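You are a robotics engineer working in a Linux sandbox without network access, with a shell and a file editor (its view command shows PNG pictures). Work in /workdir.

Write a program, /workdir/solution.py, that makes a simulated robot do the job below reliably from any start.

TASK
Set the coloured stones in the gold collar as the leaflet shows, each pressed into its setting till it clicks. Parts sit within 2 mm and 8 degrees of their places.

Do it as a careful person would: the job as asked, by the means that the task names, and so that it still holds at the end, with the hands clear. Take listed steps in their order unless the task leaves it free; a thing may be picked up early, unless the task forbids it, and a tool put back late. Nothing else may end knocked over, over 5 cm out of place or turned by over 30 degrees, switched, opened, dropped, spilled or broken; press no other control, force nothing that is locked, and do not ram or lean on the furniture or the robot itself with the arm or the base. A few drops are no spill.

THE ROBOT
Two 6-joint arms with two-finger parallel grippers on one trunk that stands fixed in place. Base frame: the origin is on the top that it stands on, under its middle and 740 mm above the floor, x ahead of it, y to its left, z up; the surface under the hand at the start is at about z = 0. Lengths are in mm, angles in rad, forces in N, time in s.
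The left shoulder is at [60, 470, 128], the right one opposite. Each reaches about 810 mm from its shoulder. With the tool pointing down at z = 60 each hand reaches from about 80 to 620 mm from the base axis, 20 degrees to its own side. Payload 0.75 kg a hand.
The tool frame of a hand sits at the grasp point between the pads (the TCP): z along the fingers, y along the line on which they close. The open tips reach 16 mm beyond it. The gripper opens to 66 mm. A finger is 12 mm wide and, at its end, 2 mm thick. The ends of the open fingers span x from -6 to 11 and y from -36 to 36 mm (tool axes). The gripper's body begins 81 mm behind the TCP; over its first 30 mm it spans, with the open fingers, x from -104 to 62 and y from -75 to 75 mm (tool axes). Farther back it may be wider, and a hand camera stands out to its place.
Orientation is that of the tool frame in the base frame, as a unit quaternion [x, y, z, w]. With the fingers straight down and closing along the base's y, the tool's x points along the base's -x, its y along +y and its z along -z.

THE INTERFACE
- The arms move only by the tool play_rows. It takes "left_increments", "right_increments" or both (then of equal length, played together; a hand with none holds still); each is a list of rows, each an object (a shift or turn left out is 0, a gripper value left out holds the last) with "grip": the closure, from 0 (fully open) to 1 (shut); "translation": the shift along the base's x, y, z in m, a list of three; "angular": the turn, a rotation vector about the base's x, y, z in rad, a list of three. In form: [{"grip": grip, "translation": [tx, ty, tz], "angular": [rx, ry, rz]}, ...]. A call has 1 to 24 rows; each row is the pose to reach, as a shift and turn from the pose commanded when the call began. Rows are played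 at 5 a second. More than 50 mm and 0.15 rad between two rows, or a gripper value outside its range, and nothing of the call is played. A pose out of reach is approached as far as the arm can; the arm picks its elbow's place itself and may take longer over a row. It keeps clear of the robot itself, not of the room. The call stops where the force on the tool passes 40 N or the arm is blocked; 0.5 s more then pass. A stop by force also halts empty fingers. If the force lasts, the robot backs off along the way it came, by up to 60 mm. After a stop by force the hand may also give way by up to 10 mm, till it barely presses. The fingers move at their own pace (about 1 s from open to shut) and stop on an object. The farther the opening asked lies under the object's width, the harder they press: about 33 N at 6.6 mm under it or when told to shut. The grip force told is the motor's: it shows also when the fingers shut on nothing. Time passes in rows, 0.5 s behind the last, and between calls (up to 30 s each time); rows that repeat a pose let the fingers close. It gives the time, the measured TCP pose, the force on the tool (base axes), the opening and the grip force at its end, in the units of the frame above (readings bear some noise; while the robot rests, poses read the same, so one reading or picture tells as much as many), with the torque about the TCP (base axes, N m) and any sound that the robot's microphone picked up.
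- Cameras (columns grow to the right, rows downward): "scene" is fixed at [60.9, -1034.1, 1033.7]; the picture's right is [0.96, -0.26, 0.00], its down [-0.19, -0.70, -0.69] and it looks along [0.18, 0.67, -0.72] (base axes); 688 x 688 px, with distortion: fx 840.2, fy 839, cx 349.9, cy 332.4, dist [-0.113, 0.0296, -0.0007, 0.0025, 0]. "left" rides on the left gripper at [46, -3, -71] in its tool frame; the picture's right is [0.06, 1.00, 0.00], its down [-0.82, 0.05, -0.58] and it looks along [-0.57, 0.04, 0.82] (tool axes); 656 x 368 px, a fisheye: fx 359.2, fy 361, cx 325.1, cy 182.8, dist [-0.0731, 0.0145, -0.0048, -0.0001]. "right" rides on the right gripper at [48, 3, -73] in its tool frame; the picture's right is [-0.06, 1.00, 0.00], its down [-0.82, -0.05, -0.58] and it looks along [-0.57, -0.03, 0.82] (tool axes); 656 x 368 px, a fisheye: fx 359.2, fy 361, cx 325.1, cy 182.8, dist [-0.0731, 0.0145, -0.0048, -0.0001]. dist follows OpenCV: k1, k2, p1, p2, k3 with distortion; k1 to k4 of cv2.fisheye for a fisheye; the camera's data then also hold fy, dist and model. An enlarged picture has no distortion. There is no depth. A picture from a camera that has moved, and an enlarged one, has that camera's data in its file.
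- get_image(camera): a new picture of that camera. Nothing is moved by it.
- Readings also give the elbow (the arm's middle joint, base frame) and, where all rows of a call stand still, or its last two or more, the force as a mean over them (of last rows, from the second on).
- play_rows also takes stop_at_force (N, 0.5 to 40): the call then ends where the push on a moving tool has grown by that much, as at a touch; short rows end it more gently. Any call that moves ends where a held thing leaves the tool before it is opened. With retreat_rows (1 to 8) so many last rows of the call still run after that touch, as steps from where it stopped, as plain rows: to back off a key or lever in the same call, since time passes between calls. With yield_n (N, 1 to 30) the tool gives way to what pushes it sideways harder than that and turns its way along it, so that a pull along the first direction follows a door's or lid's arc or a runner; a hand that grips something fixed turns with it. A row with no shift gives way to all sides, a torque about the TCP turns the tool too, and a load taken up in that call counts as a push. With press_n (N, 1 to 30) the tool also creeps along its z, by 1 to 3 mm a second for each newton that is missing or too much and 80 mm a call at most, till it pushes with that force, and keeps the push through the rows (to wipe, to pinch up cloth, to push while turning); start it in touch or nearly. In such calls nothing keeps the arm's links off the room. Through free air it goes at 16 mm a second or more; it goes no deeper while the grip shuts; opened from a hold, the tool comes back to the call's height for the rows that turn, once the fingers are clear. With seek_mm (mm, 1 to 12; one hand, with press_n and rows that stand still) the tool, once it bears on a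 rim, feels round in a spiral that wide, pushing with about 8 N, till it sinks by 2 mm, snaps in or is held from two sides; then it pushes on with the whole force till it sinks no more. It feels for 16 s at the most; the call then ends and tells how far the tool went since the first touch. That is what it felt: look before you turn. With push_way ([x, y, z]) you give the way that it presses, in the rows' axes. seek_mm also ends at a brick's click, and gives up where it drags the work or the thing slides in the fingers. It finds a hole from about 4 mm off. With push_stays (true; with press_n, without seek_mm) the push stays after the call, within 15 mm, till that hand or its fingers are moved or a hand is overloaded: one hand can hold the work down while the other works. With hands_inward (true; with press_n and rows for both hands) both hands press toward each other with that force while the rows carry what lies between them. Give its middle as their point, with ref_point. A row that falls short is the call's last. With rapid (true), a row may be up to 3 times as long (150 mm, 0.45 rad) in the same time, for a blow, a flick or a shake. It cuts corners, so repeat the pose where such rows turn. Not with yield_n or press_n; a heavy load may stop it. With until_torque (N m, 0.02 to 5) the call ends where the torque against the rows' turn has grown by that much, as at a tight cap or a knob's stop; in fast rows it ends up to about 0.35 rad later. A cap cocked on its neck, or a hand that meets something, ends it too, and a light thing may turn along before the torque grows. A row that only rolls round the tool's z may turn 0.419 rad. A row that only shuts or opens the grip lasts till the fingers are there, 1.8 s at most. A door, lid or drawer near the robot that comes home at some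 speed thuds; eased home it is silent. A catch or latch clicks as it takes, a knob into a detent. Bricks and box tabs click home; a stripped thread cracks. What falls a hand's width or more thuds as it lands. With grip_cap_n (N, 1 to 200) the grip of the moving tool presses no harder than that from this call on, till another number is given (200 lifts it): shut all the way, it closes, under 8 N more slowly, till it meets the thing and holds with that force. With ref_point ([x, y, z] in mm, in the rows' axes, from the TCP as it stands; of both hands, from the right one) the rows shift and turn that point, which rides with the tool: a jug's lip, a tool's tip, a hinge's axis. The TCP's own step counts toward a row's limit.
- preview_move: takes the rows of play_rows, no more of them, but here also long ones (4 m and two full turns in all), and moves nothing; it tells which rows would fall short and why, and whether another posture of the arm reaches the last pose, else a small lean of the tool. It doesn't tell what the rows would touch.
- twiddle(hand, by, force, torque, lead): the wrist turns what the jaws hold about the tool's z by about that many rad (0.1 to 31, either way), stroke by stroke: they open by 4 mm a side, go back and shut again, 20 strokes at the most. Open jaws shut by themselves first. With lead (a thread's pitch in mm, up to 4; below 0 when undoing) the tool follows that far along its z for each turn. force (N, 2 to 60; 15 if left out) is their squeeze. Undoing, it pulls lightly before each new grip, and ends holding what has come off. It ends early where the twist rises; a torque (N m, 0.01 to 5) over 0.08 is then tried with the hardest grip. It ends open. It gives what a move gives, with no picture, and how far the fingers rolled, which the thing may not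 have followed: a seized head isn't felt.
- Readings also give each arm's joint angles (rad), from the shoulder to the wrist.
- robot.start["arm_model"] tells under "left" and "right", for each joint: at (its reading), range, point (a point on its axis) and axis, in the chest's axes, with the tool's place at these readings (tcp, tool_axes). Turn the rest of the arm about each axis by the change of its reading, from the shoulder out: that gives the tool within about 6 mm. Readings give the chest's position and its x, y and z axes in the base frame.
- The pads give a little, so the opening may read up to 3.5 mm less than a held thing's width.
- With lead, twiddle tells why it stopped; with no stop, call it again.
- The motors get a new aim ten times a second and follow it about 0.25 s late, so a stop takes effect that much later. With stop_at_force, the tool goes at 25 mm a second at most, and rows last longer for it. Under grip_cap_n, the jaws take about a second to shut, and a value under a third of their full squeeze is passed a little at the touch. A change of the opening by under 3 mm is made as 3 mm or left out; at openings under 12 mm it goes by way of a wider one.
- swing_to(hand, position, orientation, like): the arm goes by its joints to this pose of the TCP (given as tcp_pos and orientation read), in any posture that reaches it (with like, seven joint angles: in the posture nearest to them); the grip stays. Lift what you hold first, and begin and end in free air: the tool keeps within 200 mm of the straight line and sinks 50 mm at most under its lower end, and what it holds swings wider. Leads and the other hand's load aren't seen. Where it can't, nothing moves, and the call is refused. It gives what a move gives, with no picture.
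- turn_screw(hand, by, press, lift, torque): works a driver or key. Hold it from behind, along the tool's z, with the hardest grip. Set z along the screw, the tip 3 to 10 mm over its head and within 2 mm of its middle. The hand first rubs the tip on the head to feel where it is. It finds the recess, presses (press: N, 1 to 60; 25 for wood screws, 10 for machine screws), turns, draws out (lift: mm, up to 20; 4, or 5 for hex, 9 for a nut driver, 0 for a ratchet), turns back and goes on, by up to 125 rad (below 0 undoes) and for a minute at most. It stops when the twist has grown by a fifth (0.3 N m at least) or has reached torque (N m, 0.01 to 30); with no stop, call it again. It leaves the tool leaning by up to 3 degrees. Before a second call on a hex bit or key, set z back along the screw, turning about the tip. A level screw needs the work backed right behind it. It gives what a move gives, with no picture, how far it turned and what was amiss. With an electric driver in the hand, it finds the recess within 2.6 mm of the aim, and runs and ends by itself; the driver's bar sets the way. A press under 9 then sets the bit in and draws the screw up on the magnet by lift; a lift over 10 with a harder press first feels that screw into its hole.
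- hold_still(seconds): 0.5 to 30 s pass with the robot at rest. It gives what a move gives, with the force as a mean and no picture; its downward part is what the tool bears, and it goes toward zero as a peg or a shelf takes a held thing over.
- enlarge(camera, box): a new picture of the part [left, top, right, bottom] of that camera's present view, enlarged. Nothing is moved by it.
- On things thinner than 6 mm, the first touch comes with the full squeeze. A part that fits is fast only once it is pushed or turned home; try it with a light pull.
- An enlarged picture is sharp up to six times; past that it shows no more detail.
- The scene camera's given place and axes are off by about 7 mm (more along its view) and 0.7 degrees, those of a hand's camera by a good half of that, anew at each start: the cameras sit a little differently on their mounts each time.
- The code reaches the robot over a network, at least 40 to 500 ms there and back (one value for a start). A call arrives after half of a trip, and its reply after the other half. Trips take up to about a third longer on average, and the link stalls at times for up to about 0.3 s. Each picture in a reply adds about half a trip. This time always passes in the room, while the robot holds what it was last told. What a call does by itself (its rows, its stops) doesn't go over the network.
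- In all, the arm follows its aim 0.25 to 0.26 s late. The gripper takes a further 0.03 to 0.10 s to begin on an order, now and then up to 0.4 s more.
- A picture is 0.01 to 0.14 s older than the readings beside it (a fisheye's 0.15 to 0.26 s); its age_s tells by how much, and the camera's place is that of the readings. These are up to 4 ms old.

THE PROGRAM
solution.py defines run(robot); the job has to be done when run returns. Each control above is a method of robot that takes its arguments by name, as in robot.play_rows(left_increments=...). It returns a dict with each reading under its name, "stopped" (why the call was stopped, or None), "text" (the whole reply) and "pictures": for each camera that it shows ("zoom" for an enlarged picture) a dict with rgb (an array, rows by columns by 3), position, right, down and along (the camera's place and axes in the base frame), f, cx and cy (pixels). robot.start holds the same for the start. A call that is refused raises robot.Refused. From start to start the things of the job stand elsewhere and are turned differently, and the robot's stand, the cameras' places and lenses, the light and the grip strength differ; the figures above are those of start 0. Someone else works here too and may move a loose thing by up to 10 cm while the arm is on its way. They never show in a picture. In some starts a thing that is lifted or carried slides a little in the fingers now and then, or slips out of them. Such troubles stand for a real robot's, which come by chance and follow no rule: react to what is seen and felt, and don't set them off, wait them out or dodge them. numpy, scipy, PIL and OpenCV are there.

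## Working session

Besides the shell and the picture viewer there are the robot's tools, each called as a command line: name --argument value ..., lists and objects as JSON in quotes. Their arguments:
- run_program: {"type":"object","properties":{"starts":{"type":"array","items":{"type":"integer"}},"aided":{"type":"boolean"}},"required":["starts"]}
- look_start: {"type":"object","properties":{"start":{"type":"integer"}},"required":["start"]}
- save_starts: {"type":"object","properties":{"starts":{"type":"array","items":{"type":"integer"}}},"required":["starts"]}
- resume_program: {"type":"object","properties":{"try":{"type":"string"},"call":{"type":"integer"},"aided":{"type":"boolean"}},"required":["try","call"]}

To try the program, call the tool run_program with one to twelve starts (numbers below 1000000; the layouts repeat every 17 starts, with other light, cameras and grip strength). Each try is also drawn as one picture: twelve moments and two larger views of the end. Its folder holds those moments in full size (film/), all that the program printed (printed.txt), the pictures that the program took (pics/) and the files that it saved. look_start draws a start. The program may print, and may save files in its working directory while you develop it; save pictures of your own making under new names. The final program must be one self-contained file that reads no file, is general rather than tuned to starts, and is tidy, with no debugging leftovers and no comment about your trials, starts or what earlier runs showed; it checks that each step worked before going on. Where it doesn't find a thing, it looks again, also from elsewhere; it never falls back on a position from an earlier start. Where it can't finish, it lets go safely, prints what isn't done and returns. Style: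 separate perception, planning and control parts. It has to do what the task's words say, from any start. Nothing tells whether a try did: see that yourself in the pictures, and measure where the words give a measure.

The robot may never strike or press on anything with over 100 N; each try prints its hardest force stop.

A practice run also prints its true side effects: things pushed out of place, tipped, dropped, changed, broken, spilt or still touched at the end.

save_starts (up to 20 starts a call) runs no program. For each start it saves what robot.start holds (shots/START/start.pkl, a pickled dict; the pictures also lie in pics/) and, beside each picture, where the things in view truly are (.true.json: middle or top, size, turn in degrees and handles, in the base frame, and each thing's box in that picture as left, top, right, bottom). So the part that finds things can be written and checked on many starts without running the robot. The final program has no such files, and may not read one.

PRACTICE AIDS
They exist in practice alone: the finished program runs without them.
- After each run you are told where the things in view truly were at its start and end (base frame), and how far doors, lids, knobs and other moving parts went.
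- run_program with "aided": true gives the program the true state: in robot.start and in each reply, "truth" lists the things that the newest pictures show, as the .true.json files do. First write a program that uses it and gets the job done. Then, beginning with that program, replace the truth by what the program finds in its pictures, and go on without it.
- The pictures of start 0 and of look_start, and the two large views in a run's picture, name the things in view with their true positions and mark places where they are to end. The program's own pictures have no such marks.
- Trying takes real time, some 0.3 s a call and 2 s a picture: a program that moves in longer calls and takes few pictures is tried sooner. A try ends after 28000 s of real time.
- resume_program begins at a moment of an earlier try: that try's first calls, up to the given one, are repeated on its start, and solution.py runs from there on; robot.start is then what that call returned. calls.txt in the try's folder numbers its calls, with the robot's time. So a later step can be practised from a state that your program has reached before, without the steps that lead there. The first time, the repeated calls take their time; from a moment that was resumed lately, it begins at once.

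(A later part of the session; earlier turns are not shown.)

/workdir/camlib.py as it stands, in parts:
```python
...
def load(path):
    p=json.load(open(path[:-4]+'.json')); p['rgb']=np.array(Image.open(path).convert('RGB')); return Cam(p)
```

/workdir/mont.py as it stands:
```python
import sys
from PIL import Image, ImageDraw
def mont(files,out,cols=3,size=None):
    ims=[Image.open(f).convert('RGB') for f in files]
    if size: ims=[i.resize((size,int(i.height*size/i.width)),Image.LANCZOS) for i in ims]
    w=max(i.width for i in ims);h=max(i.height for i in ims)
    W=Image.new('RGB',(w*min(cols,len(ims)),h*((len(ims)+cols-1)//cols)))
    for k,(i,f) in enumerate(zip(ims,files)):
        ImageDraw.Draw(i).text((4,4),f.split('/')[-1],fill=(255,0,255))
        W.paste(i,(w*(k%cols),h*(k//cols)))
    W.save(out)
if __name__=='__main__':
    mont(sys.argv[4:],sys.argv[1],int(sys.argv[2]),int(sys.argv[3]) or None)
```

```bash
cd /workdir; ls runs/004_start2; sed 's/None {.*//' runs/004_start2/printed.txt | cut -c1-190; P=runs/004_start2/pics; ls $P/*.png | wc -l; python3 mont.py tmp/a.png 4 500 $(ls $P/*zoom.png)
```

```text
calls.txt
film
film.png
log.pkl
pics
printed.txt
solution.py
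/workdir/runs/004_start2 True
 cmd [ 280. -300.  200.] err [-1.9 -1.   3.4] rot [ 0.23 -0.46 -0.11] F [ 0.9 -0.1  4.8] open 65.9 0.0 q [0.661, -0.276, 0.0, 1.946, -0.003, 1.463, 0.663] 
 cmd [ 270. -340.  120.] err [-2.1  1.1 -2.1] rot [-0.69  0.69 -0.11] F [7.5 4.8 0.5] open 65.9 0.0 q [0.565, -0.288, 0.0, 2.251, -0.003, 1.196, 0.567] 
 cmd [ 300. -350.   70.] err [-0.8  1.4  4. ] rot [ 0.11 -0.57 -0.11] F [0.2 0.2 3.8] open 65.9 0.1 q [0.471, -0.155, 0.0, 2.288, -0.002, 1.0, 0.473] 
 cmd [250. -70. 200.] err [-0.9 -1.5 -0.5] rot [-0.57 -0.23 -0.11] F [ -4.4 -11.1  -5. ] open 65.9 0.0 q [1.131, 0.29, 0.0, 1.279, -0.007, 1.581, 1.131] 
 cmd [250. -70. 130.] err [ 0.  -0.3  1.7] rot [-0.11 -0.34  0.  ] F [1.1 1.3 3.9] open 65.9 0.0 q [1.131, 0.314, 0.0, 1.471, -0.007, 1.356, 1.131] 
 cmd [250. -70.  80.] err [-0.4 -0.8  3.2] rot [-0.11 -0.34  0.  ] F [1.7 2.2 3.9] open 65.9 0.0 q [1.131, 0.358, 0.0, 1.571, -0.007, 1.211, 1.133] 
 cmd [ 250. -110.   80.] err [ -1.9  -2.  -11.6] rot [-2.46  0.54  0.57] F [ 4.6 11.3 -0.7] open 65.9 0.0 q [1.093, 0.29, 0.0, 1.731, -0.012, 1.162, 1.611] 
 cmd [250. -30.  80.] err [-0.9 -4.5 -2.2] rot [-0.49 -0.37 -0.45] F [ -4.9 -11.6  -1.3] open 65.9 0.1 q [1.164, 0.473, 0.0, 1.403, -0.009, 1.271, 0.649] 
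 cmd [240. -70. 110.] err [ -2.4   0.8 -14. ] rot [-1.05  0.57 -0.16] F [ 4.4 11.5 -0.5] open 65.9 0.0 q [1.154, 0.347, 0.0, 1.543, 0.002, 1.274, -0.417] 
 cmd [240. -70. 110.] err [ -2.9  -2.7 -11.4] rot [-1.83  1.43 -0.1 ] F [ 0.4  0.9 -1.9] open 65.9 0.0 q [1.147, 0.346, 0.0, 1.538, 0.01, 1.299, -1.822] 
 cmd [240. -70. 110.] err [ -1.5  -1.3 -11.7] rot [-1.13  0.97  0.16] F [ 2.6  6.9 -2.4] open 65.9 0.1 q [1.147, 0.344, 0.0, 1.541, 0.007, 1.285, -0.429] 
 cmd [240. -70. 110.] err [ -1.7  -2.6 -10.9] rot [-1.95  0.11 -0.11] F [ 1.6  4.1 -1.3] open 65.9 0.0 q [1.154, 0.342, 0.0, 1.541, -0.01, 1.292, 1.157] 
 cmd [240. -70. 110.] err [-2.4 -3.3 -7.4] rot [-2.33  0.61  0.3 ] F [-2.4 -5.1 -1.6] open 65.9 0.1 q [1.152, 0.34, 0.0, 1.531, -0.005, 1.311, 2.545] 
 cmd [250. -70.  60.] err [-2.8  0.5  3.2] rot [-0.46 -0.69  0.  ] F [0.4 1.5 3.7] open 65.9 0.0 q [1.14, 0.386, 0.0, 1.599, -0.016, 1.161, 1.147] 
 cmd [250. -70.  60.] err [-2.3 -0.6  0.5] rot [-0.46 -0.69  0.11] F [-0.6  0.3  1.7] open 16.3 0.0 q [1.138, 0.386, 0.0, 1.607, -0.016, 1.152, 1.141] 
(1, 0, 0) cmd [251. -70.  60.] err [-3.3 -1.3  0.1] rot [-0.57 -0.69  0.23] F [-1.1 -2.8  1.5] open 16.3 0.1 q [1.138, 0.387, 0.0, 1.607, -0.017, 1.152, 1.141] 
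(1, 0, 0) cmd [252. -70.  60.] err [-3.1 -1.7  0.1] rot [-0.57 -0.57  0.23] F [-2.1 -0.9  0.9] open 16.3 0.0 q [1.134, 0.387, 0.0, 1.607, -0.014, 1.152, 1.136] 
(1, 0, 0) cmd [253. -70.  60.] err [-3.7 -2.  -0.8] rot [-0.69 -0.57  0.23] F [-3.7 -7.5  0.9] open 16.3 0.1 q [1.133, 0.389, 0.0, 1.607, -0.014, 1.152, 1.134] 
(1, 0, 0) cmd [254. -70.  60.] err [-3.8 -2.2 -0.8] rot [-0.69 -0.57  0.23] F [-3.4 -6.4  0.6] open 16.3 0.0 q [1.131, 0.389, 0.0, 1.607, -0.014, 1.152, 1.131] 
(1, 0, 0) cmd [255. -70.  60.] err [-3.3 -2.3 -1. ] rot [-0.69 -0.46  0.23] F [-4.8 -9.5  0.1] open 16.3 0.1 q [1.127, 0.393, 0.0, 1.604, -0.014, 1.152, 1.129] 
(-1, 0, 0) cmd [254. -70.  60.] err [-2.2 -2.1 -1. ] rot [-0.69 -0.46  0.23] F [-2.6 -5.5  0. ] open 16.3 0.0 q [1.127, 0.393, 0.0, 1.602, -0.014, 1.154, 1.129] 
(-1, 0, 0) cmd [253. -70.  60.] err [-1.1 -2.  -1. ] rot [-0.69 -0.46  0.23] F [-2.7 -4.4  0.1] open 16.3 0.0 q [1.127, 0.393, 0.0, 1.602, -0.014, 1.154, 1.129] 
(-1, 0, 0) cmd [252. -70.  60.] err [-0.3 -2.  -1.2] rot [-0.69 -0.46  0.23] F [-0.1 -0.4  2. ] open 16.3 0.0 q [1.127, 0.393, 0.0, 1.602, -0.014, 1.154, 1.129] 
(-1, 0, 0) cmd [251. -70.  60.] err [-0.5 -1.4 -1.2] rot [-0.69 -0.46  0.23] F [1.8 1.4 3.4] open 16.3 0.1 q [1.131, 0.393, 0.0, 1.602, -0.014, 1.154, 1.133] 
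(-1, 0, 0) cmd [250. -70.  60.] err [ 0.1 -1.6 -1.6] rot [-0.8  -0.46  0.23] F [2.8 3.7 2.2] open 16.3 0.0 q [1.131, 0.394, 0.0, 1.604, -0.014, 1.154, 1.133] 
(-1, 0, 0) cmd [249. -70.  60.] err [-0.3 -2.  -2.6] rot [-0.92 -0.34  0.23] F [3.5 5.2 1.4] open 16.3 0.1 q [1.134, 0.394, 0.0, 1.607, -0.014, 1.152, 1.136] 
(-1, 0, 0) cmd [248. -70.  60.] err [-0.5 -1.6 -2.7] rot [-0.92 -0.34  0.23] F [3.3 4.2 2.4] open 16.3 0.0 q [1.136, 0.394, 0.0, 1.607, -0.014, 1.152, 1.138] 
(-1, 0, 0) cmd [247. -70.  60.] err [-0.2 -2.4 -3.7] rot [-1.03 -0.34  0.23] F [3.7 5.3 1.8] open 16.3 0.1 q [1.138, 0.394, 0.0, 1.611, -0.014, 1.15, 1.14] 
(-1, 0, 0) cmd [246. -70.  60.] err [-0.6 -2.  -4.2] rot [-1.03 -0.34  0.23] F [0.9 3.2 0.4] open 16.3 0.0 q [1.141, 0.394, 0.0, 1.613, -0.014, 1.15, 1.143] 
(-1, 0, 0) cmd [245. -70.  60.] err [-0.9 -2.3 -4.9] rot [-1.15 -0.34  0.11] F [2.6 6.  1.5] open 16.3 0.0 q [1.143, 0.394, 0.0, 1.616, -0.014, 1.15, 1.145] 
(1, 0, 0) cmd [246. -70.  60.] err [-2.1 -2.5 -5.1] rot [-1.15 -0.34  0.23] F [1.9 5.3 0.3] open 16.3 0.0 q [1.143, 0.394, 0.0, 1.616, -0.014, 1.15, 1.145] 
(1, 0, 0) cmd [247. -70.  60.] err [-3.1 -2.6 -5.1] rot [-1.15 -0.23  0.23] F [0.1 1.6 0.8] open 16.3 0.1 q [1.143, 0.393, 0.0, 1.618, -0.014, 1.15, 1.145] 
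(1, 0, 0) cmd [248. -70.  60.] err [-4.  -2.6 -5.1] rot [-1.15 -0.34  0.23] F [-1.4 -1.4  0.5] open 16.3 0.0 q [1.143, 0.393, 0.0, 1.618, -0.014, 1.148, 1.145] 
(1, 0, 0) cmd [249. -70.  60.] err [-4.  -2.9 -5.2] rot [-1.15 -0.34  0.23] F [-2.1 -3.  -0.5] open 16.3 0.1 q [1.14, 0.393, 0.0, 1.616, -0.014, 1.148, 1.141] 
(1, 0, 0) cmd [250. -70.  60.] err [-3.8 -3.1 -4.8] rot [-1.15 -0.34  0.23] F [-2.9 -4.6 -1.2] open 16.3 0.0 q [1.138, 0.393, 0.0, 1.616, -0.014, 1.148, 1.14] 
(0, 1, 0) cmd [250. -69.  60.] err [-3.1 -2.7 -3.2] rot [-0.92 -0.46  0.23] F [-3.  -6.4 -0.3] open 16.3 0.0 q [1.138, 0.394, 0.0, 1.609, -0.014, 1.15, 1.14] 
(0, 1, 0) cmd [250. -68.  60.] err [-2.6 -3.1 -2.3] rot [-0.92 -0.46  0.23] F [-4.  -9.  -1.5] open 16.3 0.0 q [1.138, 0.394, 0.0, 1.606, -0.014, 1.154, 1.14] 
(0, 1, 0) cmd [250. -67.  60.] err [-2.5 -3.8 -1.9] rot [-0.92 -0.46  0.23] F [-3.8 -9.1 -1.2] open 16.3 0.0 q [1.138, 0.394, 0.0, 1.604, -0.014, 1.154, 1.14] 
(0, 1, 0) cmd [250. -66.  60.] err [-1.9 -3.2  0. ] rot [-0.69 -0.46  0.23] F [ -4.2 -10.   -1.2] open 16.3 0.0 q [1.138, 0.394, 0.0, 1.595, -0.014, 1.159, 1.138] 
(0, 1, 0) cmd [250. -65.  60.] err [-1.3 -3.3 -0.9] rot [-0.69 -0.46  0.23] F [-3.6 -9.7 -0.3] open 16.3 0.0 q [1.138, 0.4, 0.0, 1.592, -0.014, 1.159, 1.138] 
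(0, -1, 0) cmd [250. -66.  60.] err [-1.3 -2.1 -0.8] rot [-0.69 -0.46  0.23] F [-1.2 -3.1  1. ] open 16.3 0.1 q [1.138, 0.4, 0.0, 1.592, -0.012, 1.159, 1.14] 
(0, -1, 0) cmd [250. -67.  60.] err [-1.4 -1.1 -1. ] rot [-0.69 -0.46  0.23] F [-0.6 -0.3  1.1] open 16.3 0.1 q [1.138, 0.4, 0.0, 1.592, -0.012, 1.159, 1.14] 
(0, -1, 0) cmd [250. -68.  60.] err [-1.8 -0.5 -2.1] rot [-0.8  -0.46  0.23] F [1.3 4.9 2.5] open 16.3 0.0 q [1.138, 0.4, 0.0, 1.593, -0.012, 1.157, 1.14] 
(0, -1, 0) cmd [250. -69.  60.] err [-1.8 -0.4 -2.6] rot [-0.92 -0.46  0.23] F [2.3 4.9 3.3] open 16.3 0.0 q [1.138, 0.4, 0.0, 1.597, -0.012, 1.155, 1.14] 
(0, -1, 0) cmd [250. -70.  60.] err [-2.5 -0.5 -4.4] rot [-1.15 -0.34  0.23] F [2.6 6.  1.9] open 16.3 0.1 q [1.138, 0.4, 0.0, 1.602, -0.012, 1.154, 1.138] 
(0, -1, 0) cmd [250. -71.  60.] err [-3.2 -1.3 -6.7] rot [-1.26 -0.23  0.23] F [2.  7.3 1. ] open 16.3 0.0 q [1.138, 0.4, 0.0, 1.611, -0.012, 1.148, 1.138] 
(0, -1, 0) cmd [250. -72.  60.] err [-3.3 -0.7 -6.9] rot [-1.26 -0.23  0.23] F [2.7 7.4 0.1] open 16.3 0.0 q [1.138, 0.4, 0.0, 1.613, -0.012, 1.148, 1.138] 
(0, -1, 0) cmd [250. -73.  60.] err [-3.6 -1.4 -8. ] rot [-1.49 -0.11  0.23] F [ 3.1  9.3 -0.4] open 16.3 0.1 q [1.136, 0.4, 0.0, 1.618, -0.012, 1.147, 1.138] 
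(0, -1, 0) cmd [250. -74.  60.] err [-4.  -1.8 -9.5] rot [-1.72  0.    0.23] F [ 3.1  8.3 -0.7] open 16.3 0.0 q [1.134, 0.4, 0.0, 1.625, -0.012, 1.145, 1.136] 
(0, -1, 0) cmd [250. -75.  60.] err [-4.  -1.1 -9.4] rot [-1.72  0.    0.23] F [ 3.8  8.7 -0.7] open 16.3 0.1 q [1.134, 0.398, 0.0, 1.625, -0.012, 1.145, 1.136] 
(0, 1, 0) cmd [250. -74.  60.] err [-3.9 -2.2 -9.4] rot [-1.72  0.    0.23] F [ 1.2  2.3 -1.8] open 16.3 0.0 q [1.134, 0.398, 0.0, 1.625, -0.012, 1.145, 1.136] 
(0, 1, 0) cmd [250. -73.  60.] err [-3.8 -3.2 -9.2] rot [-1.6   0.    0.23] F [ 1.   2.4 -2.2] open 16.3 0.0 q [1.134, 0.398, 0.0, 1.625, -0.012, 1.145, 1.136] 
(0, 1, 0) cmd [250. -72.  60.] err [-3.7 -4.1 -9. ] rot [-1.6   0.    0.23] F [-0.1  1.5 -0.7] open 16.3 0.1 q [1.134, 0.398, 0.0, 1.625, -0.012, 1.145, 1.136] 
(0, 1, 0) cmd [250. -71.  60.] err [-3.4 -4.9 -8.7] rot [-1.6   0.    0.23] F [-2.4 -4.  -3.6] open 16.3 0.0 q [1.134, 0.398, 0.0, 1.625, -0.012, 1.145, 1.136] 
(0, 1, 0) cmd [250. -70.  60.] err [-3.1 -5.1 -8.1] rot [-1.49 -0.11  0.23] F [-3.6 -6.4 -3.9] open 16.3 0.1 q [1.134, 0.398, 0.0, 1.621, -0.012, 1.145, 1.136] 
(0, 0, 1) cmd [250. -70.  61.] err [-2.9 -4.7 -7.8] rot [-1.49 -0.11  0.23] F [-2.5 -6.3 -3. ] open 16.3 0.1 q [1.134, 0.398, 0.0, 1.618, -0.012, 1.148, 1.136] 
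(0, 0, 1) cmd [250. -70.  62.] err [-2.8 -4.3 -8.5] rot [-1.38 -0.11  0.23] F [-1.9 -4.2 -2.7] open 16.3 0.1 q [1.134, 0.396, 0.0, 1.616, -0.012, 1.15, 1.136] 
(0, 0, 1) cmd [250. -70.  63.] err [-3.  -4.5 -8.3] rot [-1.6   0.    0.23] F [-2.2 -5.3 -3.4] open 16.3 0.0 q [1.134, 0.396, 0.0, 1.613, -0.012, 1.157, 1.136] 
(0, 0, 1) cmd [250. -70.  64.] err [-2.9 -4.3 -8.9] rot [-1.6  -0.11  0.23] F [-1.7 -3.3 -2.8] open 16.3 0.0 q [1.134, 0.396, 0.0, 1.611, -0.012, 1.159, 1.136] 
(0, 0, 1) cmd [250. -70.  65.] err [-2.9 -4.5 -9.5] rot [-1.6   0.    0.23] F [-0.6 -2.2 -3.1] open 16.3 0.1 q [1.134, 0.396, 0.0, 1.609, -0.012, 1.161, 1.136] 
(0, 0, 1) cmd [250. -70.  66.] err [ -2.9  -4.6 -10.1] rot [-1.72  0.    0.23] F [-2.5 -4.4 -3.4] open 16.3 0.0 q [1.134, 0.396, 0.0, 1.609, -0.012, 1.162, 1.136] 
(0, 0, 1) cmd [250. -70.  67.] err [ -2.7  -4.3 -10.4] rot [-1.72  0.    0.23] F [-1.8 -4.8 -4.7] open 16.3 0.1 q [1.134, 0.396, 0.0, 1.607, -0.012, 1.168, 1.136] 
(0, 0, 1) cmd [250. -70.  68.] err [ -2.6  -4.2 -10.9] rot [-1.72  0.    0.23] F [-2.2 -3.2 -3.3] open 16.3 0.0 q [1.134, 0.396, 0.0, 1.606, -0.012, 1.169, 1.136] 
(0, 0, -1) cmd [250. -70.  67.] err [-2.5 -4.2 -9.5] rot [-1.72  0.    0.23] F [-0.5 -0.7 -2.9] open 16.3 0.1 q [1.134, 0.396, 0.0, 1.604, -0.012, 1.169, 1.136] 
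(0, 0, -1) cmd [250. -70.  66.] err [-2.5 -4.  -8.2] rot [-1.6   0.    0.23] F [-1.2 -0.3 -2.8] open 16.3 0.1 q [1.134, 0.394, 0.0, 1.604, -0.012, 1.169, 1.136] 
(0, 0, -1) cmd [250. -70.  65.] err [-2.4 -3.6 -7.1] rot [-1.49 -0.11  0.23] F [ 0.6 -0.2  0.1] open 16.3 0.1 q [1.134, 0.394, 0.0, 1.604, -0.012, 1.168, 1.136] 
(0, 0, -1) cmd [250. -70.  64.] err [-2.4 -3.4 -5.9] rot [-1.49 -0.11  0.23] F [-0.4 -0.5  0.2] open 16.3 0.1 q [1.134, 0.394, 0.0, 1.604, -0.012, 1.166, 1.136] 
(0, 0, -1) cmd [250. -70.  63.] err [-2.4 -2.5 -5. ] rot [-1.26 -0.23  0.23] F [ 1.2 -0.2  0.9] open 16.3 0.0 q [1.134, 0.394, 0.0, 1.604, -0.012, 1.162, 1.136] 
(0, 0, -1) cmd [250. -70.  62.] err [-2.  -1.9 -4.1] rot [-1.15 -0.34  0.23] F [1.7 3.1 1.2] open 16.3 0.0 q [1.134, 0.394, 0.0, 1.604, -0.012, 1.159, 1.136] 
(0, 0, -1) cmd [250. -70.  61.] err [-1.8 -1.7 -3.3] rot [-1.03 -0.34  0.23] F [0.3 1.1 1. ] open 16.3 0.1 q [1.134, 0.394, 0.0, 1.604, -0.012, 1.157, 1.136] 
(0, 0, -1) cmd [250. -70.  60.] err [-1.6 -1.  -2.5] rot [-0.8  -0.46  0.23] F [1.6 4.6 1.9] open 16.3 0.1 q [1.134, 0.394, 0.0, 1.606, -0.012, 1.152, 1.136] 
(0, 0, -1) cmd [250. -70.  59.] err [-1.5 -0.8 -1.9] rot [-0.69 -0.34  0.23] F [0.9 2.4 2.5] open 16.3 0.0 q [1.134, 0.394, 0.0, 1.606, -0.012, 1.148, 1.136] 
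(0, 0, -1) cmd [250. -70.  58.] err [-1.5 -0.9 -1. ] rot [-0.8  -0.34  0.23] F [0.6 0.2 2.3] open 16.3 0.0 q [1.134, 0.396, 0.0, 1.606, -0.012, 1.148, 1.136] 
(0, 0, -1) cmd [250. -70.  57.] err [-1.3 -0.4 -0.3] rot [-0.57 -0.57  0.23] F [1.  1.6 2.5] open 16.3 0.1 q [1.134, 0.396, 0.0, 1.607, -0.012, 1.145, 1.136] 
(0, 0, -1) cmd [250. -70.  56.] err [-1.2 -0.1 -0.1] rot [-0.46 -0.57  0.23] F [2.1 3.1 4.9] open 16.3 0.0 q [1.134, 0.396, 0.0, 1.609, -0.012, 1.141, 1.136] 
33
```

View /workdir/tmp/a.png

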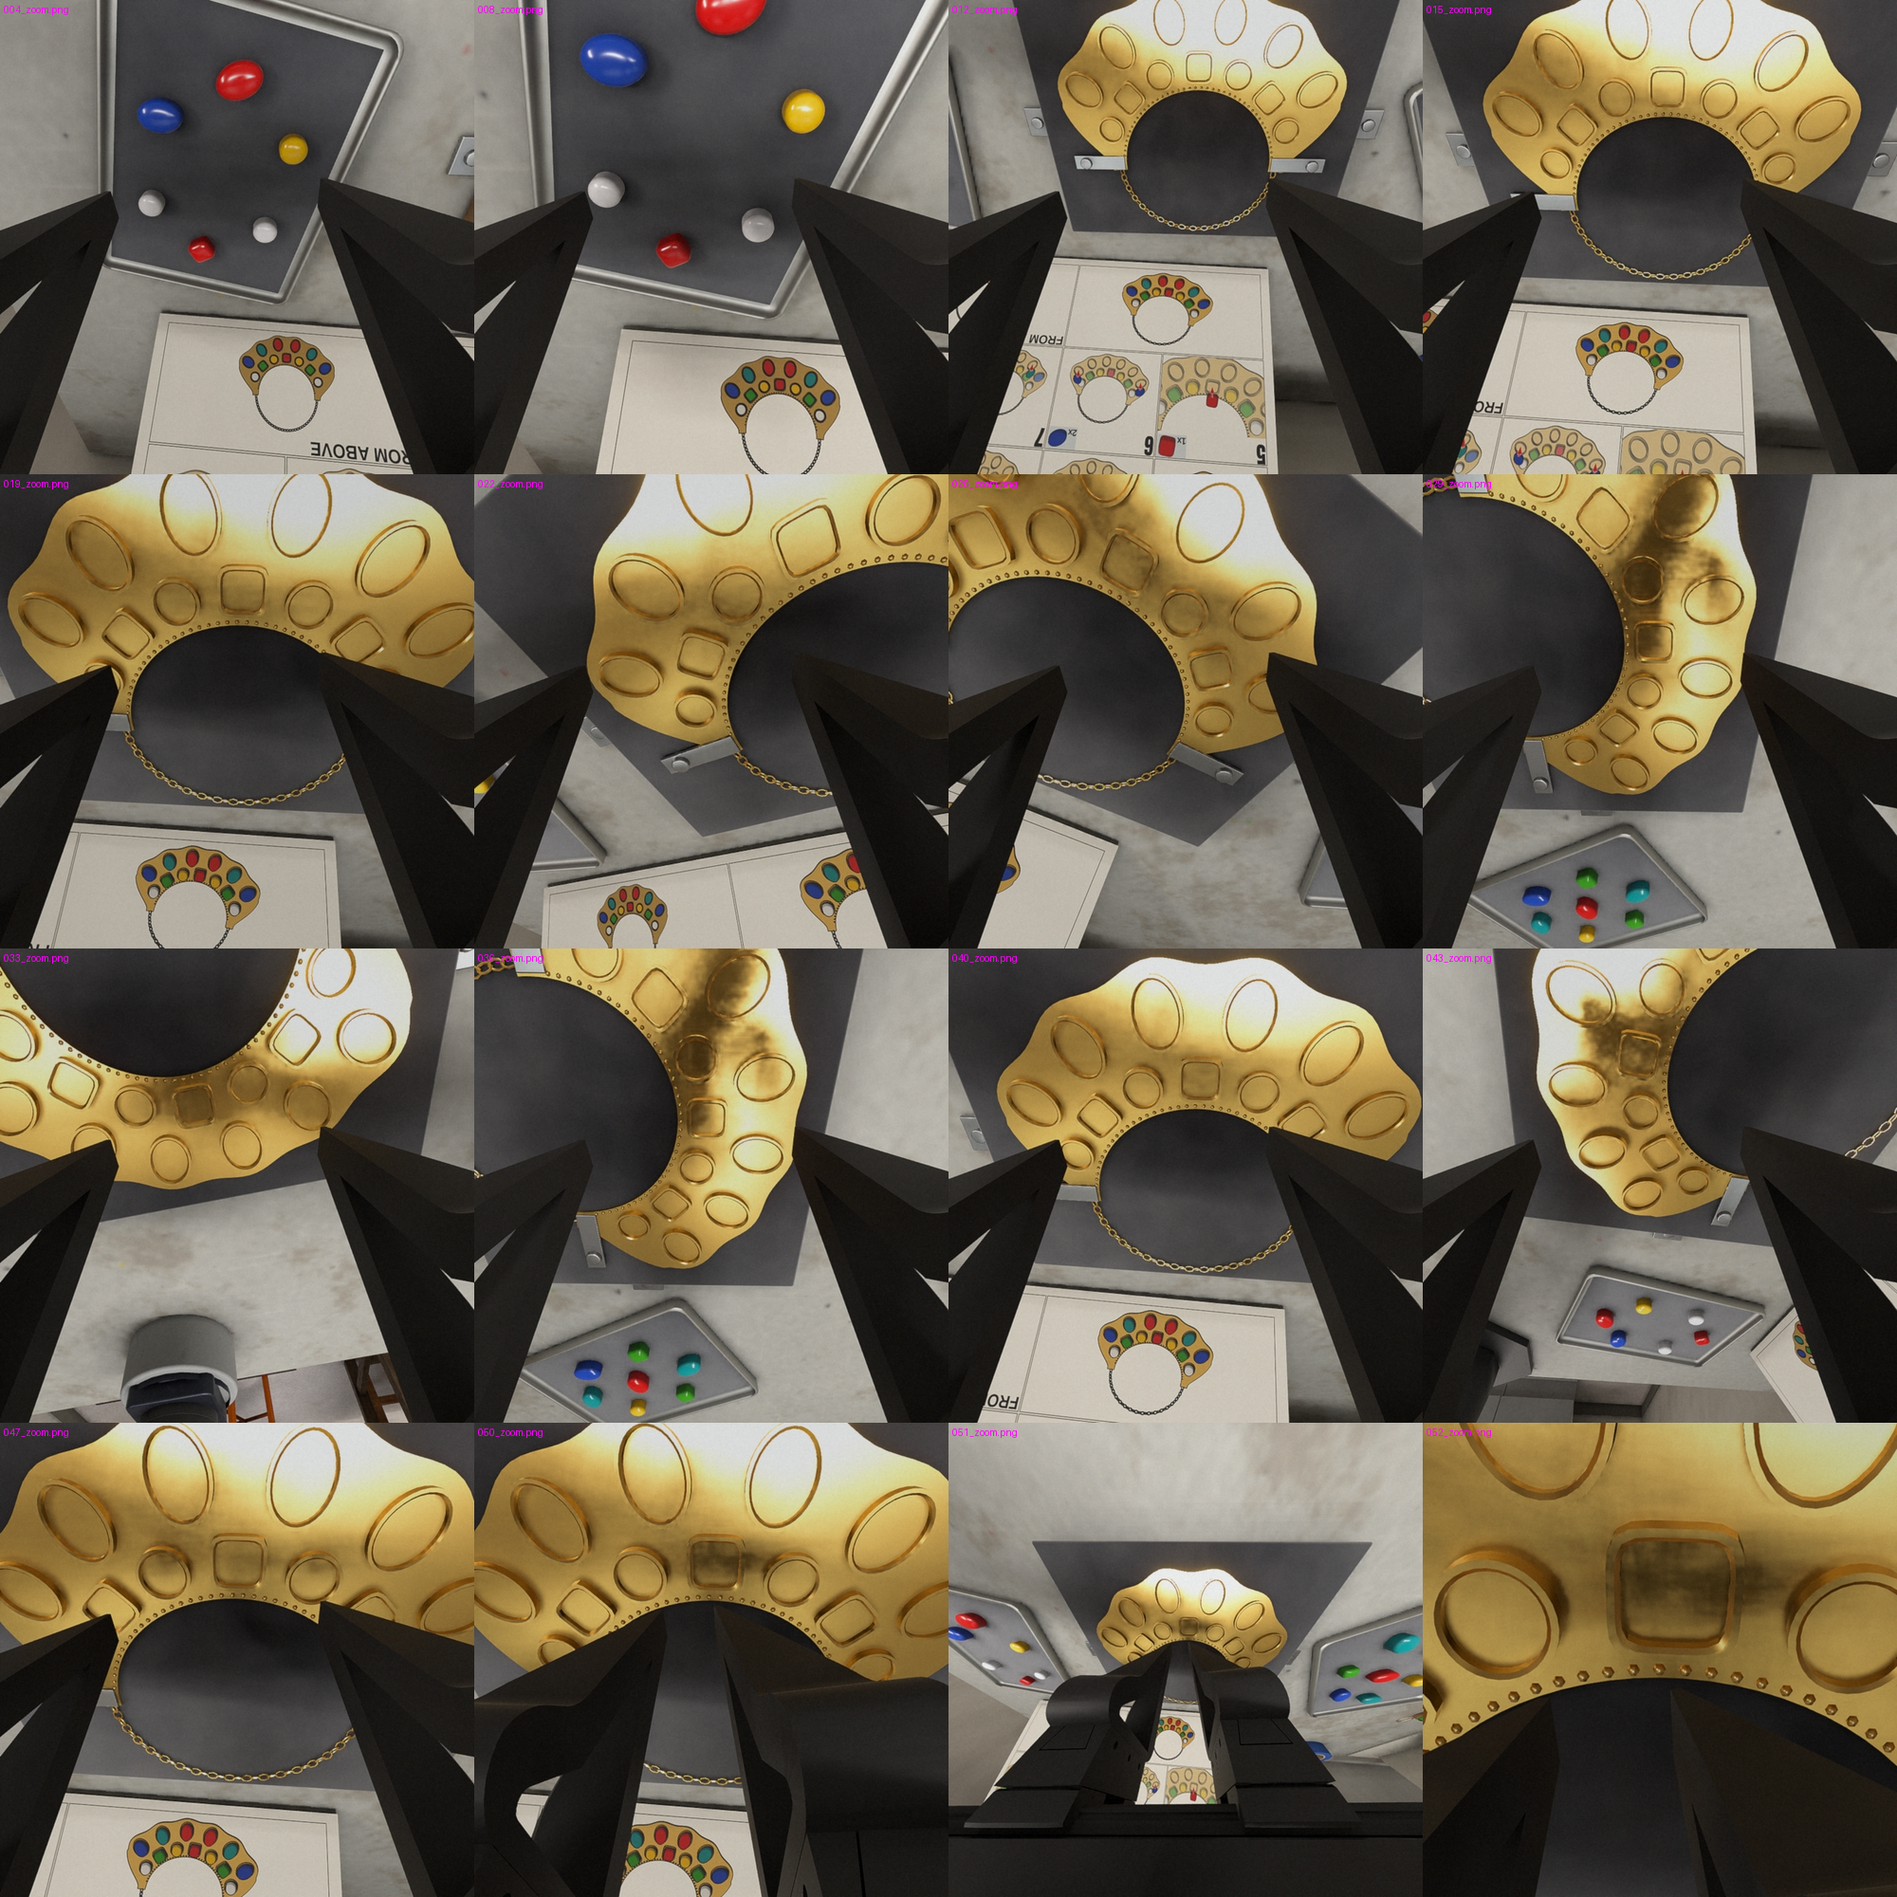

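```bash
cd /workdir; cat > kin.py <<'EOF'
import numpy as np
from scipy.spatial.transform import Rotation as Rot
class Kin:
    def __init__(s,start,side):
        m=start['arm_model'][side]; k=[i for i in range(7) if np.linalg.norm(m['axis'][i])>0.5]; s.k=k
        c=np.array(start['chest position'])
        s.q0=np.array(m['at'])[k]; s.pt=np.array(m['point'])[k]+c; s.ax=np.array(m['axis'])[k]; s.ax/=np.linalg.norm(s.ax,axis=1)[:,None]
        s.p0=np.array(m['tcp'])+c; u,_,vt=np.linalg.svd(np.array(m['tool_axes']).T); s.R0=u@vt
    def fk(s,q,jac=False):
        R=np.eye(3);t=np.zeros(3);A=[];P=[]
        for i in range(6):
            A.append(R@s.ax[i]);P.append(R@s.pt[i]+t)
            r=Rot.from_rotvec(s.ax[i]*(q[i]-s.q0[i])).as_matrix()
            t=R@(s.pt[i]-r@s.pt[i])+t;R=R@r
        p=R@s.p0+t;R=R@s.R0
        if not jac: return p,R
        A=np.array(A);P=np.array(P)
        return p,R,np.vstack([np.cross(A,p-P).T,A.T])
    def ik(s,p,R,q):
        q=np.array(q,float)
        for _ in range(30):
            pp,RR,J=s.fk(q,True); e=np.r_[p-pp,Rot.from_matrix(R@RR.T).as_rotvec()]
            d=np.linalg.solve(J,e); q+=d*min(1,0.3/np.abs(d).max())
            if np.abs(d).max()<1e-7:break
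        return q
EOF
python3 -c "
from kin import *
import pickle,re
np.set_printoptions(suppress=True,linewidth=200,precision=1)
st=pickle.load(open('shots/2/start.pkl','rb'));K=Kin(st,'right')
yaws=[0,0,0,0,0,0,-30,30,90,170,90,0,-80,0]
for i,l in enumerate(open('runs/004_start2/printed.txt').readlines()[1:]):
    g=[np.array(x.replace(',',' ').split(),float) for x in re.findall(r'\[([-\d. ,]+)\]',l)[:5]]
    R=Rot.from_euler('z',yaws[min(i,13)],degrees=True).as_matrix()@np.diag([-1.,1,-1])
    q=g[4][K.k]; qc=K.ik(g[0],R,q); qm=K.ik(g[0]+g[1],Rot.from_rotvec(np.radians(g[2])).as_matrix()@R,q)
    print(l[:11],'qc',qc*1000,'q-qc',(q-qc)*1000,'qm-qc',(qm-qc)*1000, 'fkerr',K.fk(q)[0]-g[0]-g[1])
" | cut -c1-200; python3 mont.py tmp/a.png 2 1000 runs/004_start2/pics/0{52,47,08,22}_zoom.png
```

```text
 cmd [ 280. qc [ 657.3 -260.9 1944.     0.3 1459.1  656.4] q-qc [  3.7 -15.1   2.   -3.3   3.9   6.6] qm-qc [  2.6 -14.    1.6  -1.8   3.6   4.7] fkerr [-0.2 -0.2  0.2]
 cmd [ 270. qc [ 553.8 -296.7 2252.8    0.3 1186.3  552.8] q-qc [11.2  8.7 -1.8 -3.3  9.7 14.2] qm-qc [11.3 10.2 -1.5 -4.   7.9 14.7] fkerr [-0.3 -0.   0.5]
 cmd [ 300. qc [ 463.2 -139.5 2287.9    0.3  994.   462.2] q-qc [  7.8 -15.5   0.1  -2.3   6.   10.8] qm-qc [  8.1 -14.6  -0.4  -3.3   5.2  11.8] fkerr [-0.3 -0.   0.1]
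 cmd [250.  qc [1126.9  290.3 1276.6    0.5 1575.1 1126. ] q-qc [ 4.1 -0.3  2.4 -7.5  5.9  5. ] qm-qc [ 3.9 -1.1  3.3 -7.9  5.1  5.8] fkerr [-0.1  0.1 -0.1]
 cmd [250.  qc [1126.9  316.8 1472.2    0.6 1353.  1125.9] q-qc [ 4.1 -2.8 -1.2 -7.6  3.   5.1] qm-qc [ 2.5 -2.7 -1.7 -6.3  3.6  3.8] fkerr [-0.4  0.2 -0.1]
 cmd [250.  qc [1126.9  365.4 1571.4    0.6 1205.2 1125.8] q-qc [ 4.1 -7.4 -0.4 -7.6  5.8  7.2] qm-qc [ 2.8 -7.1 -0.3 -6.6  6.5  5.2] fkerr [-0.3  0.4  0.2]
 cmd [ 250. qc [1084.7  256.7 1738.4    0.7 1146.6 1607.1] q-qc [  8.3  33.3  -7.4 -12.7  15.4   3.9] qm-qc [  7.6  33.5  -7.2 -12.7  16.1   2.9] fkerr [-0.2  0.3  0.1]
 cmd [250.  qc [1162.7  483.2 1379.9    0.3 1279.2  638.1] q-qc [  1.3 -10.2  23.1  -9.3  -8.2  10.9] qm-qc [ 1.9 -9.2 23.1 -9.7 -8.5 12.6] fkerr [ 0.2 -0.1  0.5]
 cmd [240.  qc [1147.6  320.1 1536.1   -0.4 1286.2 -424. ] q-qc [  6.4  26.9   6.9   2.4 -12.2   7. ] qm-qc [  5.   26.5   8.2   1.8 -13.9   7.2] fkerr [-0.7  0.3  0.2]
 cmd [240.  qc [ 1147.7   320.   1536.3    -0.8  1285.3 -1820. ] q-qc [-0.7 26.   1.7 10.8 13.7 -2. ] qm-qc [-0.9 24.9  2.  10.  12.5 -2. ] fkerr [-0.3 -0.1 -0.4]
 cmd [240.  qc [1147.6  320.1 1536.1   -0.4 1286.2 -424. ] q-qc [-0.6 23.9  4.9  7.4 -1.2 -5. ] qm-qc [-1.4 21.9  7.5  7.6 -4.4 -6.5] fkerr [-0.3  0.2 -0.1]
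 cmd [240.  qc [1147.4  319.9 1536.4    0.6 1285.7 1146.4] q-qc [  6.6  22.1   4.6 -10.6   6.3  10.6] qm-qc [  6.6  21.5   5.5 -12.5   5.   12.2] fkerr [-0.3  0.1 -0. ]
 cmd [240.  qc [1147.6  319.8 1536.6    0.3 1284.8 2542.9] q-qc [ 4.4 20.2 -5.6 -5.3 26.2  2.1] qm-qc [ 5.1 21.1 -6.1 -7.1 26.4  1.8] fkerr [-0.1 -0.   0.3]
 cmd [250.  qc [1126.9  390.9 1602.8    0.6 1148.3 1125.7] q-qc [ 13.1  -4.9  -3.8 -16.6  12.7  21.3] qm-qc [ 12.7  -5.2  -3.2 -15.6  10.7  18.9] fkerr [-0.1 -0.2  0. ]
 cmd [250.  qc [1126.9  390.9 1602.8    0.6 1148.3 1125.7] q-qc [ 11.1  -4.9   4.2 -16.6   3.7  15.3] qm-qc [ 10.6  -4.    4.6 -15.7   1.6  15.1] fkerr [-0.2 -0.2  0.6]
(1, 0, 0) c qc [1124.8  392.2 1600.7    0.6 1149.1 1123.7] q-qc [ 13.2  -5.2   6.3 -17.6   2.9  17.3] qm-qc [ 12.3  -5.6   8.7 -16.6   0.8  15.1] fkerr [-0.   0.4  0.5]
(1, 0, 0) c qc [1122.8  393.5 1598.6    0.6 1149.9 1121.7] q-qc [ 11.2  -6.5   8.4 -14.6   2.1  14.3] qm-qc [ 10.7  -5.9   9.3 -14.5   1.4  12.6] fkerr [-0.1  0.3  0.5]
(1, 0, 0) c qc [1120.8  394.8 1596.5    0.6 1150.8 1119.6] q-qc [ 12.2  -5.8  10.5 -14.6   1.2  14.4] qm-qc [ 12.   -5.2  11.4 -15.5   0.5  14.3] fkerr [-0.2  0.3  0.5]
(1, 0, 0) c qc [1118.7  396.2 1594.3    0.6 1151.6 1117.6] q-qc [ 12.3  -7.2  12.7 -14.6   0.4  13.4] qm-qc [ 12.   -5.9  12.5 -15.5  -0.   14.3] fkerr [-0.3  0.1  0.5]
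(1, 0, 0) c qc [1116.7  397.5 1592.2    0.6 1152.4 1115.6] q-qc [ 10.3  -4.5  11.8 -14.6  -0.4  13.4] qm-qc [ 10.1  -4.8  11.5 -13.6   0.7  11.6] fkerr [ 0.1  0.1 -0.2]
(-1, 0, 0)  qc [1118.7  396.2 1594.3    0.6 1151.6 1117.6] q-qc [  8.3  -3.2   7.7 -14.6   2.4  11.4] qm-qc [  8.   -2.8   8.2 -13.6   2.    9.6] fkerr [0.1 0.1 0.3]
(-1, 0, 0)  qc [1120.8  394.8 1596.5    0.6 1150.8 1119.6] q-qc [  6.2  -1.8   5.5 -14.6   3.2   9.4] qm-qc [  5.9  -1.1   5.4 -13.6   3.    7.4] fkerr [ 0.  -0.   0.3]
(-1, 0, 0)  qc [1122.8  393.5 1598.6    0.6 1149.9 1121.7] q-qc [  4.2  -0.5   3.4 -14.6   4.1   7.3] qm-qc [  4.3   0.3   4.  -13.6   3.1   5.8] fkerr [ 0.2 -0.   0.5]
(-1, 0, 0)  qc [1124.8  392.2 1600.7    0.6 1149.1 1123.7] q-qc [  6.2   0.8   1.3 -14.6   4.9   9.3] qm-qc [  5.3   1.7   1.8 -13.6   4.    6.8] fkerr [-0.2  0.1  0.5]
(-1, 0, 0)  qc [1126.9  390.9 1602.8    0.6 1148.3 1125.7] q-qc [  4.1   3.1   1.2 -14.6   5.7   7.3] qm-qc [  4.2   3.5   0.3 -14.5   5.5   6.1] fkerr [-0.1 -0.3 -0.1]
(-1, 0, 0)  qc [1128.9  389.6 1604.9    0.6 1147.5 1127.8] q-qc [  5.1   4.4   2.1 -14.6   4.5   8.2] qm-qc [  4.2   5.    1.6 -13.4   5.5   5.7] fkerr [-0.1  0.1  0.1]
(-1, 0, 0)  qc [1130.9  388.3 1607.     0.6 1146.7 1129.8] q-qc [  5.1   5.7   0.  -14.6   5.3   8.2] qm-qc [  5.    6.    0.3 -13.3   5.8   6.5] fkerr [0.3 0.1 0.2]
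(-1, 0, 0)  qc [1133.   387.1 1609.1    0.6 1145.9 1131.9] q-qc [  5.    6.9   1.9 -14.6   4.1   8.1] qm-qc [  4.    6.6   3.  -14.2   4.2   5.9] fkerr [-0.2  0.5  0.1]
(-1, 0, 0)  qc [1135.   385.8 1611.1    0.6 1145.1 1133.9] q-qc [  6.    8.2   1.9 -14.6   4.9   9.1] qm-qc [  5.2   7.9   2.7 -14.2   3.2   7.1] fkerr [-0.3  0.   0.1]
(-1, 0, 0)  qc [1137.1  384.5 1613.2    0.6 1144.4 1136. ] q-qc [  5.9   9.5   2.8 -14.6   5.6   9. ] qm-qc [  5.9   8.9   3.7 -15.1   3.2  10.3] fkerr [-0.2 -0.2 -0. ]
(1, 0, 0) c qc [1135.   385.8 1611.1    0.6 1145.1 1133.9] q-qc [  8.    8.2   4.9 -14.6   4.9  11.1] qm-qc [  8.2   7.1   7.4 -15.1   1.3  10.5] fkerr [0.  0.  0.2]
(1, 0, 0) c qc [1133.   387.1 1609.1    0.6 1145.9 1131.9] q-qc [ 10.    5.9   8.9 -14.6   4.1  13.1] qm-qc [  9.4   6.    9.1 -13.2   1.5  10.9] fkerr [-0.2 -0.4  0.1]
(1, 0, 0) c qc [1130.9  388.3 1607.     0.6 1146.7 1129.8] q-qc [ 12.1   4.7  11.  -14.6   1.3  15.2] qm-qc [ 12.    4.4  11.7 -15.1  -0.3  14.3] fkerr [-0.1 -0.   0.1]
(1, 0, 0) c qc [1128.9  389.6 1604.9    0.6 1147.5 1127.8] q-qc [ 11.1   3.4  11.1 -14.6   0.5  13.2] qm-qc [ 11.7   3.7  13.3 -15.1  -1.2  14. ] fkerr [0.3 0.3 0.7]
(1, 0, 0) c qc [1126.9  390.9 1602.8    0.6 1148.3 1125.7] q-qc [ 11.1   2.1  13.2 -14.6  -0.3  14.3] qm-qc [ 11.1   2.8  13.2 -15.2  -0.3  13.4] fkerr [-0.1  0.1  0.3]
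(0, 1, 0) c qc [1127.8  393.6 1598.4    0.6 1150.  1126.7] q-qc [ 10.2   0.4  10.6 -14.6  -0.   13.3] qm-qc [ 10.1  -0.2  12.2 -15.4  -0.8  12.5] fkerr [-0.   0.4  0.2]
(0, 1, 0) c qc [1128.8  396.4 1593.9    0.6 1151.7 1127.7] q-qc [  9.2  -2.4  12.1 -14.6   2.3  12.3] qm-qc [  8.7  -1.9  11.7 -15.4   1.5  11. ] fkerr [-0.4 -0.1  0.1]
(0, 1, 0) c qc [1129.7  399.1 1589.5    0.6 1153.4 1128.6] q-qc [  8.3  -5.1  14.5 -14.6   0.6  11.4] qm-qc [  7.8  -4.3  14.  -15.4   1.5  10.1] fkerr [-0.3  0.2  0.2]
(0, 1, 0) c qc [1130.7  401.9 1585.     0.6 1155.2 1129.6] q-qc [  7.3  -7.9  10.  -14.6   3.8   8.4] qm-qc [  6.4  -6.7  10.9 -13.5   3.3   7.8] fkerr [-0.1  0.3  0.8]
(0, 1, 0) c qc [1131.7  404.6 1580.5    0.6 1156.9 1130.5] q-qc [  6.3  -4.6  11.5 -14.6   2.1   7.5] qm-qc [  5.1  -5.   11.4 -13.5   1.1   6.5] fkerr [-0.4 -0.1 -0.2]
(0, -1, 0)  qc [1130.7  401.9 1585.     0.6 1155.2 1129.6] q-qc [  7.3  -1.9   7.  -12.6   3.8  10.4] qm-qc [  6.2  -1.8   5.9 -13.5   3.4   7.6] fkerr [-0.8 -0.1 -0.3]
(0, -1, 0)  qc [1129.7  399.1 1589.5    0.6 1153.4 1128.6] q-qc [  8.3   0.9   2.5 -12.6   5.6  11.4] qm-qc [  7.4   1.1   1.9 -13.5   4.5   8.8] fkerr [-0.7 -0.1 -0.1]
(0, -1, 0)  qc [1128.8  396.4 1593.9    0.6 1151.7 1127.7] q-qc [  9.2   3.6  -0.9 -12.6   5.3  12.3] qm-qc [  9.1   4.8  -0.  -14.4   4.5  11. ] fkerr [-0.2  0.4  0.8]
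(0, -1, 0)  qc [1127.8  393.6 1598.4    0.6 1150.  1126.7] q-qc [ 10.2   6.4  -1.4 -12.6   5.   13.3] qm-qc [  9.6   6.9  -1.6 -15.4   5.9  11.9] fkerr [-0.6  0.5  0.2]
(0, -1, 0)  qc [1126.9  390.9 1602.8    0.6 1148.3 1125.7] q-qc [ 11.1   9.1  -0.8 -12.6   5.7  12.3] qm-qc [ 10.9  10.9  -1.5 -15.1   6.3  13.1] fkerr [-0.5  0.3  0.6]
(0, -1, 0)  qc [1125.9  388.2 1607.2    0.6 1146.6 1124.8] q-qc [ 12.1  11.8   3.8 -12.6   1.4  13.2] qm-qc [ 11.2  12.7   4.2 -14.2   1.4  13.1] fkerr [-0.5  0.5  0.5]
(0, -1, 0)  qc [1124.9  385.5 1611.6    0.6 1145.  1123.8] q-qc [ 13.1  14.5   1.4 -12.6   3.   14.2] qm-qc [ 12.   14.4   2.1 -14.2   1.7  13.9] fkerr [-0.7  0.3  0.2]
(0, -1, 0)  qc [1123.9  382.8 1616.     0.6 1143.3 1122.8] q-qc [ 12.1  17.2   2.  -12.6   3.7  15.2] qm-qc [ 11.9  16.5   3.  -14.    3.4  13.8] fkerr [-0.2  0.3 -0.1]
(0, -1, 0)  qc [1122.9  380.  1620.4    0.6 1141.6 1121.8] q-qc [ 11.1  20.    4.6 -12.6   3.4  14.2] qm-qc [ 12.3  19.7   3.3 -14.    4.2  14.2] fkerr [ 0.1 -0.4 -0.5]
(0, -1, 0)  qc [1122.   377.3 1624.7    0.6 1140.  1120.8] q-qc [ 12.   20.7   0.3 -12.6   5.   15.2] qm-qc [ 13.   21.5   0.2 -14.    5.6  14.9] fkerr [0.2 0.  0.3]
(0, 1, 0) c qc [1122.9  380.  1620.4    0.6 1141.6 1121.8] q-qc [ 11.1  18.    4.6 -12.6   3.4  14.2] qm-qc [ 11.7  18.6   4.7 -14.    3.8  13.7] fkerr [0.1 0.1 0.3]
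(0, 1, 0) c qc [1123.9  382.8 1616.     0.6 1143.3 1122.8] q-qc [ 10.1  15.2   9.  -12.6   1.7  13.2] qm-qc [ 10.1  14.6  10.5 -13.    0.2  11.7] fkerr [0.  0.1 0.1]
(0, 1, 0) c qc [1124.9  385.5 1611.6    0.6 1145.  1123.8] q-qc [  9.1  12.5  13.4 -12.6   0.   12.2] qm-qc [  9.   12.   13.9 -13.   -0.6  10.6] fkerr [-0.1  0.  -0.1]
(0, 1, 0) c qc [1125.9  388.2 1607.2    0.6 1146.6 1124.8] q-qc [  8.1   9.8  17.8 -12.6  -1.6  11.2] qm-qc [  7.6   9.8  16.4 -13.   -0.9   9.2] fkerr [-0.4 -0.2 -0.4]
(0, 1, 0) c qc [1126.9  390.9 1602.8    0.6 1148.3 1125.7] q-qc [  7.1   7.1  18.2 -12.6  -3.3  10.3] qm-qc [  7.2   7.2  18.3 -14.   -2.8   9.2] fkerr [-0.1  0.2  0.1]
(0, 0, 1) c qc [1126.9  389.6 1601.3    0.6 1151.1 1125.7] q-qc [  7.1   8.4  16.7 -12.6  -3.1  10.3] qm-qc [  7.2   8.   15.8 -14.   -1.1   9.1] fkerr [-0.2  0.2 -0.4]
(0, 0, 1) c qc [1126.9  388.2 1599.9    0.6 1154.  1125.7] q-qc [  7.1   7.8  16.1 -12.6  -4.   10.3] qm-qc [  7.    9.1  16.6 -13.1  -4.7   8.5] fkerr [-0.1  0.2  0.7]
(0, 0, 1) c qc [1126.9  386.9 1598.4    0.6 1156.8 1125.7] q-qc [  7.1   9.1  14.6 -12.6   0.2  10.3] qm-qc [  7.2  10.5  13.6 -12.9   1.2   8.5] fkerr [-0.1 -0.   0.3]
(0, 0, 1) c qc [1126.9  385.5 1596.9    0.6 1159.6 1125.7] q-qc [  7.1  10.5  14.1 -12.6  -0.6  10.3] qm-qc [  8.   11.5  14.2 -14.8  -1.2  10.1] fkerr [-0.1  0.   0.5]
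(0, 0, 1) c qc [1126.9  384.2 1595.4    0.6 1162.4 1125.7] q-qc [  7.1  11.8  13.6 -12.6  -1.4  10.3] qm-qc [  7.   12.2  15.3 -12.9  -2.2   8.3] fkerr [0.1 0.4 0.6]
(0, 0, 1) c qc [1126.9  382.9 1593.9    0.6 1165.3 1125.7] q-qc [  7.1  13.1  15.1 -12.6  -3.3  10.3] qm-qc [  7.3  13.8  14.8 -13.9  -1.5   8.9] fkerr [-0.   0.4  0.2]
(0, 0, 1) c qc [1126.9  381.6 1592.4    0.6 1168.1 1125.8] q-qc [  7.1  14.4  14.6 -12.6  -0.1  10.2] qm-qc [  7.2  15.2  13.6 -13.9  -1.7   8.8] fkerr [-0.5 -0.4  0.1]
(0, 0, 1) c qc [1126.9  380.3 1590.8    0.6 1170.9 1125.8] q-qc [  7.1  15.7  15.2 -12.6  -1.9  10.2] qm-qc [  7.1  16.3  13.8 -13.9  -2.8   8.7] fkerr [-0.5 -0.4 -0.1]
(0, 0, -1)  qc [1126.9  381.6 1592.4    0.6 1168.1 1125.8] q-qc [  7.1  14.4  11.6 -12.6   0.9  10.2] qm-qc [  6.9  14.5  11.5 -13.9   1.2   8.4] fkerr [-0.3  0.2  0. ]
(0, 0, -1)  qc [1126.9  382.9 1593.9    0.6 1165.3 1125.7] q-qc [  7.1  11.1  10.1 -12.6   3.7  10.3] qm-qc [  6.6  12.2  10.5 -12.9   2.6   7.8] fkerr [-0.3  0.1  0.6]
(0, 0, -1)  qc [1126.9  384.2 1595.4    0.6 1162.4 1125.7] q-qc [  7.1   9.8   8.6 -12.6   5.6  10.3] qm-qc [  7.2  10.4   9.3 -13.9   3.    8.9] fkerr [-0.3 -0.1  0.5]
(0, 0, -1)  qc [1126.9  385.5 1596.9    0.6 1159.6 1125.7] q-qc [  7.1   8.5   7.1 -12.6   6.4  10.3] qm-qc [  7.4   9.4   6.6 -13.9   6.8   9. ] fkerr [-0.1  0.   0.3]
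(0, 0, -1)  qc [1126.9  386.9 1598.4    0.6 1156.8 1125.7] q-qc [  7.1   7.1   5.6 -12.6   5.2  10.3] qm-qc [  8.4   7.9   5.7 -14.1   4.7  10.1] fkerr [ 0.2 -0.1  0.4]
(0, 0, -1)  qc [1126.9  388.2 1599.9    0.6 1154.  1125.7] q-qc [  7.1   5.8   4.1 -12.6   5.   10.3] qm-qc [  8.5   7.3   3.3 -15.1   5.1  10.7] fkerr [ 0.1 -0.2  0.4]
(0, 0, -1)  qc [1126.9  389.6 1601.3    0.6 1151.1 1125.7] q-qc [  7.1   4.4   2.7 -12.6   5.9  10.3] qm-qc [  7.9   5.9   2.7 -14.2   5.2   9.7] fkerr [ 0.  -0.   0.6]
(0, 0, -1)  qc [1126.9  390.9 1602.8    0.6 1148.3 1125.7] q-qc [  7.1   3.1   3.2 -12.6   3.7  10.3] qm-qc [  8.3   4.2   2.4 -14.4   2.7  10.2] fkerr [-0.  -0.4  0.3]
(0, 0, -1)  qc [1126.9  392.3 1604.3    0.6 1145.5 1125.7] q-qc [  7.1   1.7   1.7 -12.6   2.5  10.3] qm-qc [  7.    3.6   1.3 -11.5   3.6   7.8] fkerr [0.2 0.1 0.7]
(0, 0, -1)  qc [1126.9  393.7 1605.7    0.6 1142.7 1125.7] q-qc [  7.1   2.3   0.3 -12.6   5.3  10.3] qm-qc [  7.3   3.1  -1.3 -12.4   8.3   8.4] fkerr [ 0.2  0.1 -0.1]
(0, 0, -1)  qc [1126.9  395.  1607.1    0.6 1139.9 1125.7] q-qc [  7.1   1.   -0.1 -12.6   5.1  10.3] qm-qc [  8.2   0.5   0.3 -14.5   4.   10.3] fkerr [ 0.1 -0.2 -0.1]
(0, 0, -1)  qc [1126.9  396.4 1608.5    0.6 1137.1 1125.7] q-qc [  7.1  -0.4   0.5 -12.6   3.9  10.3] qm-qc [  8.    0.2   0.2 -13.7   2.8   9.7] fkerr [ 0.  -0.3  0.2]
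```

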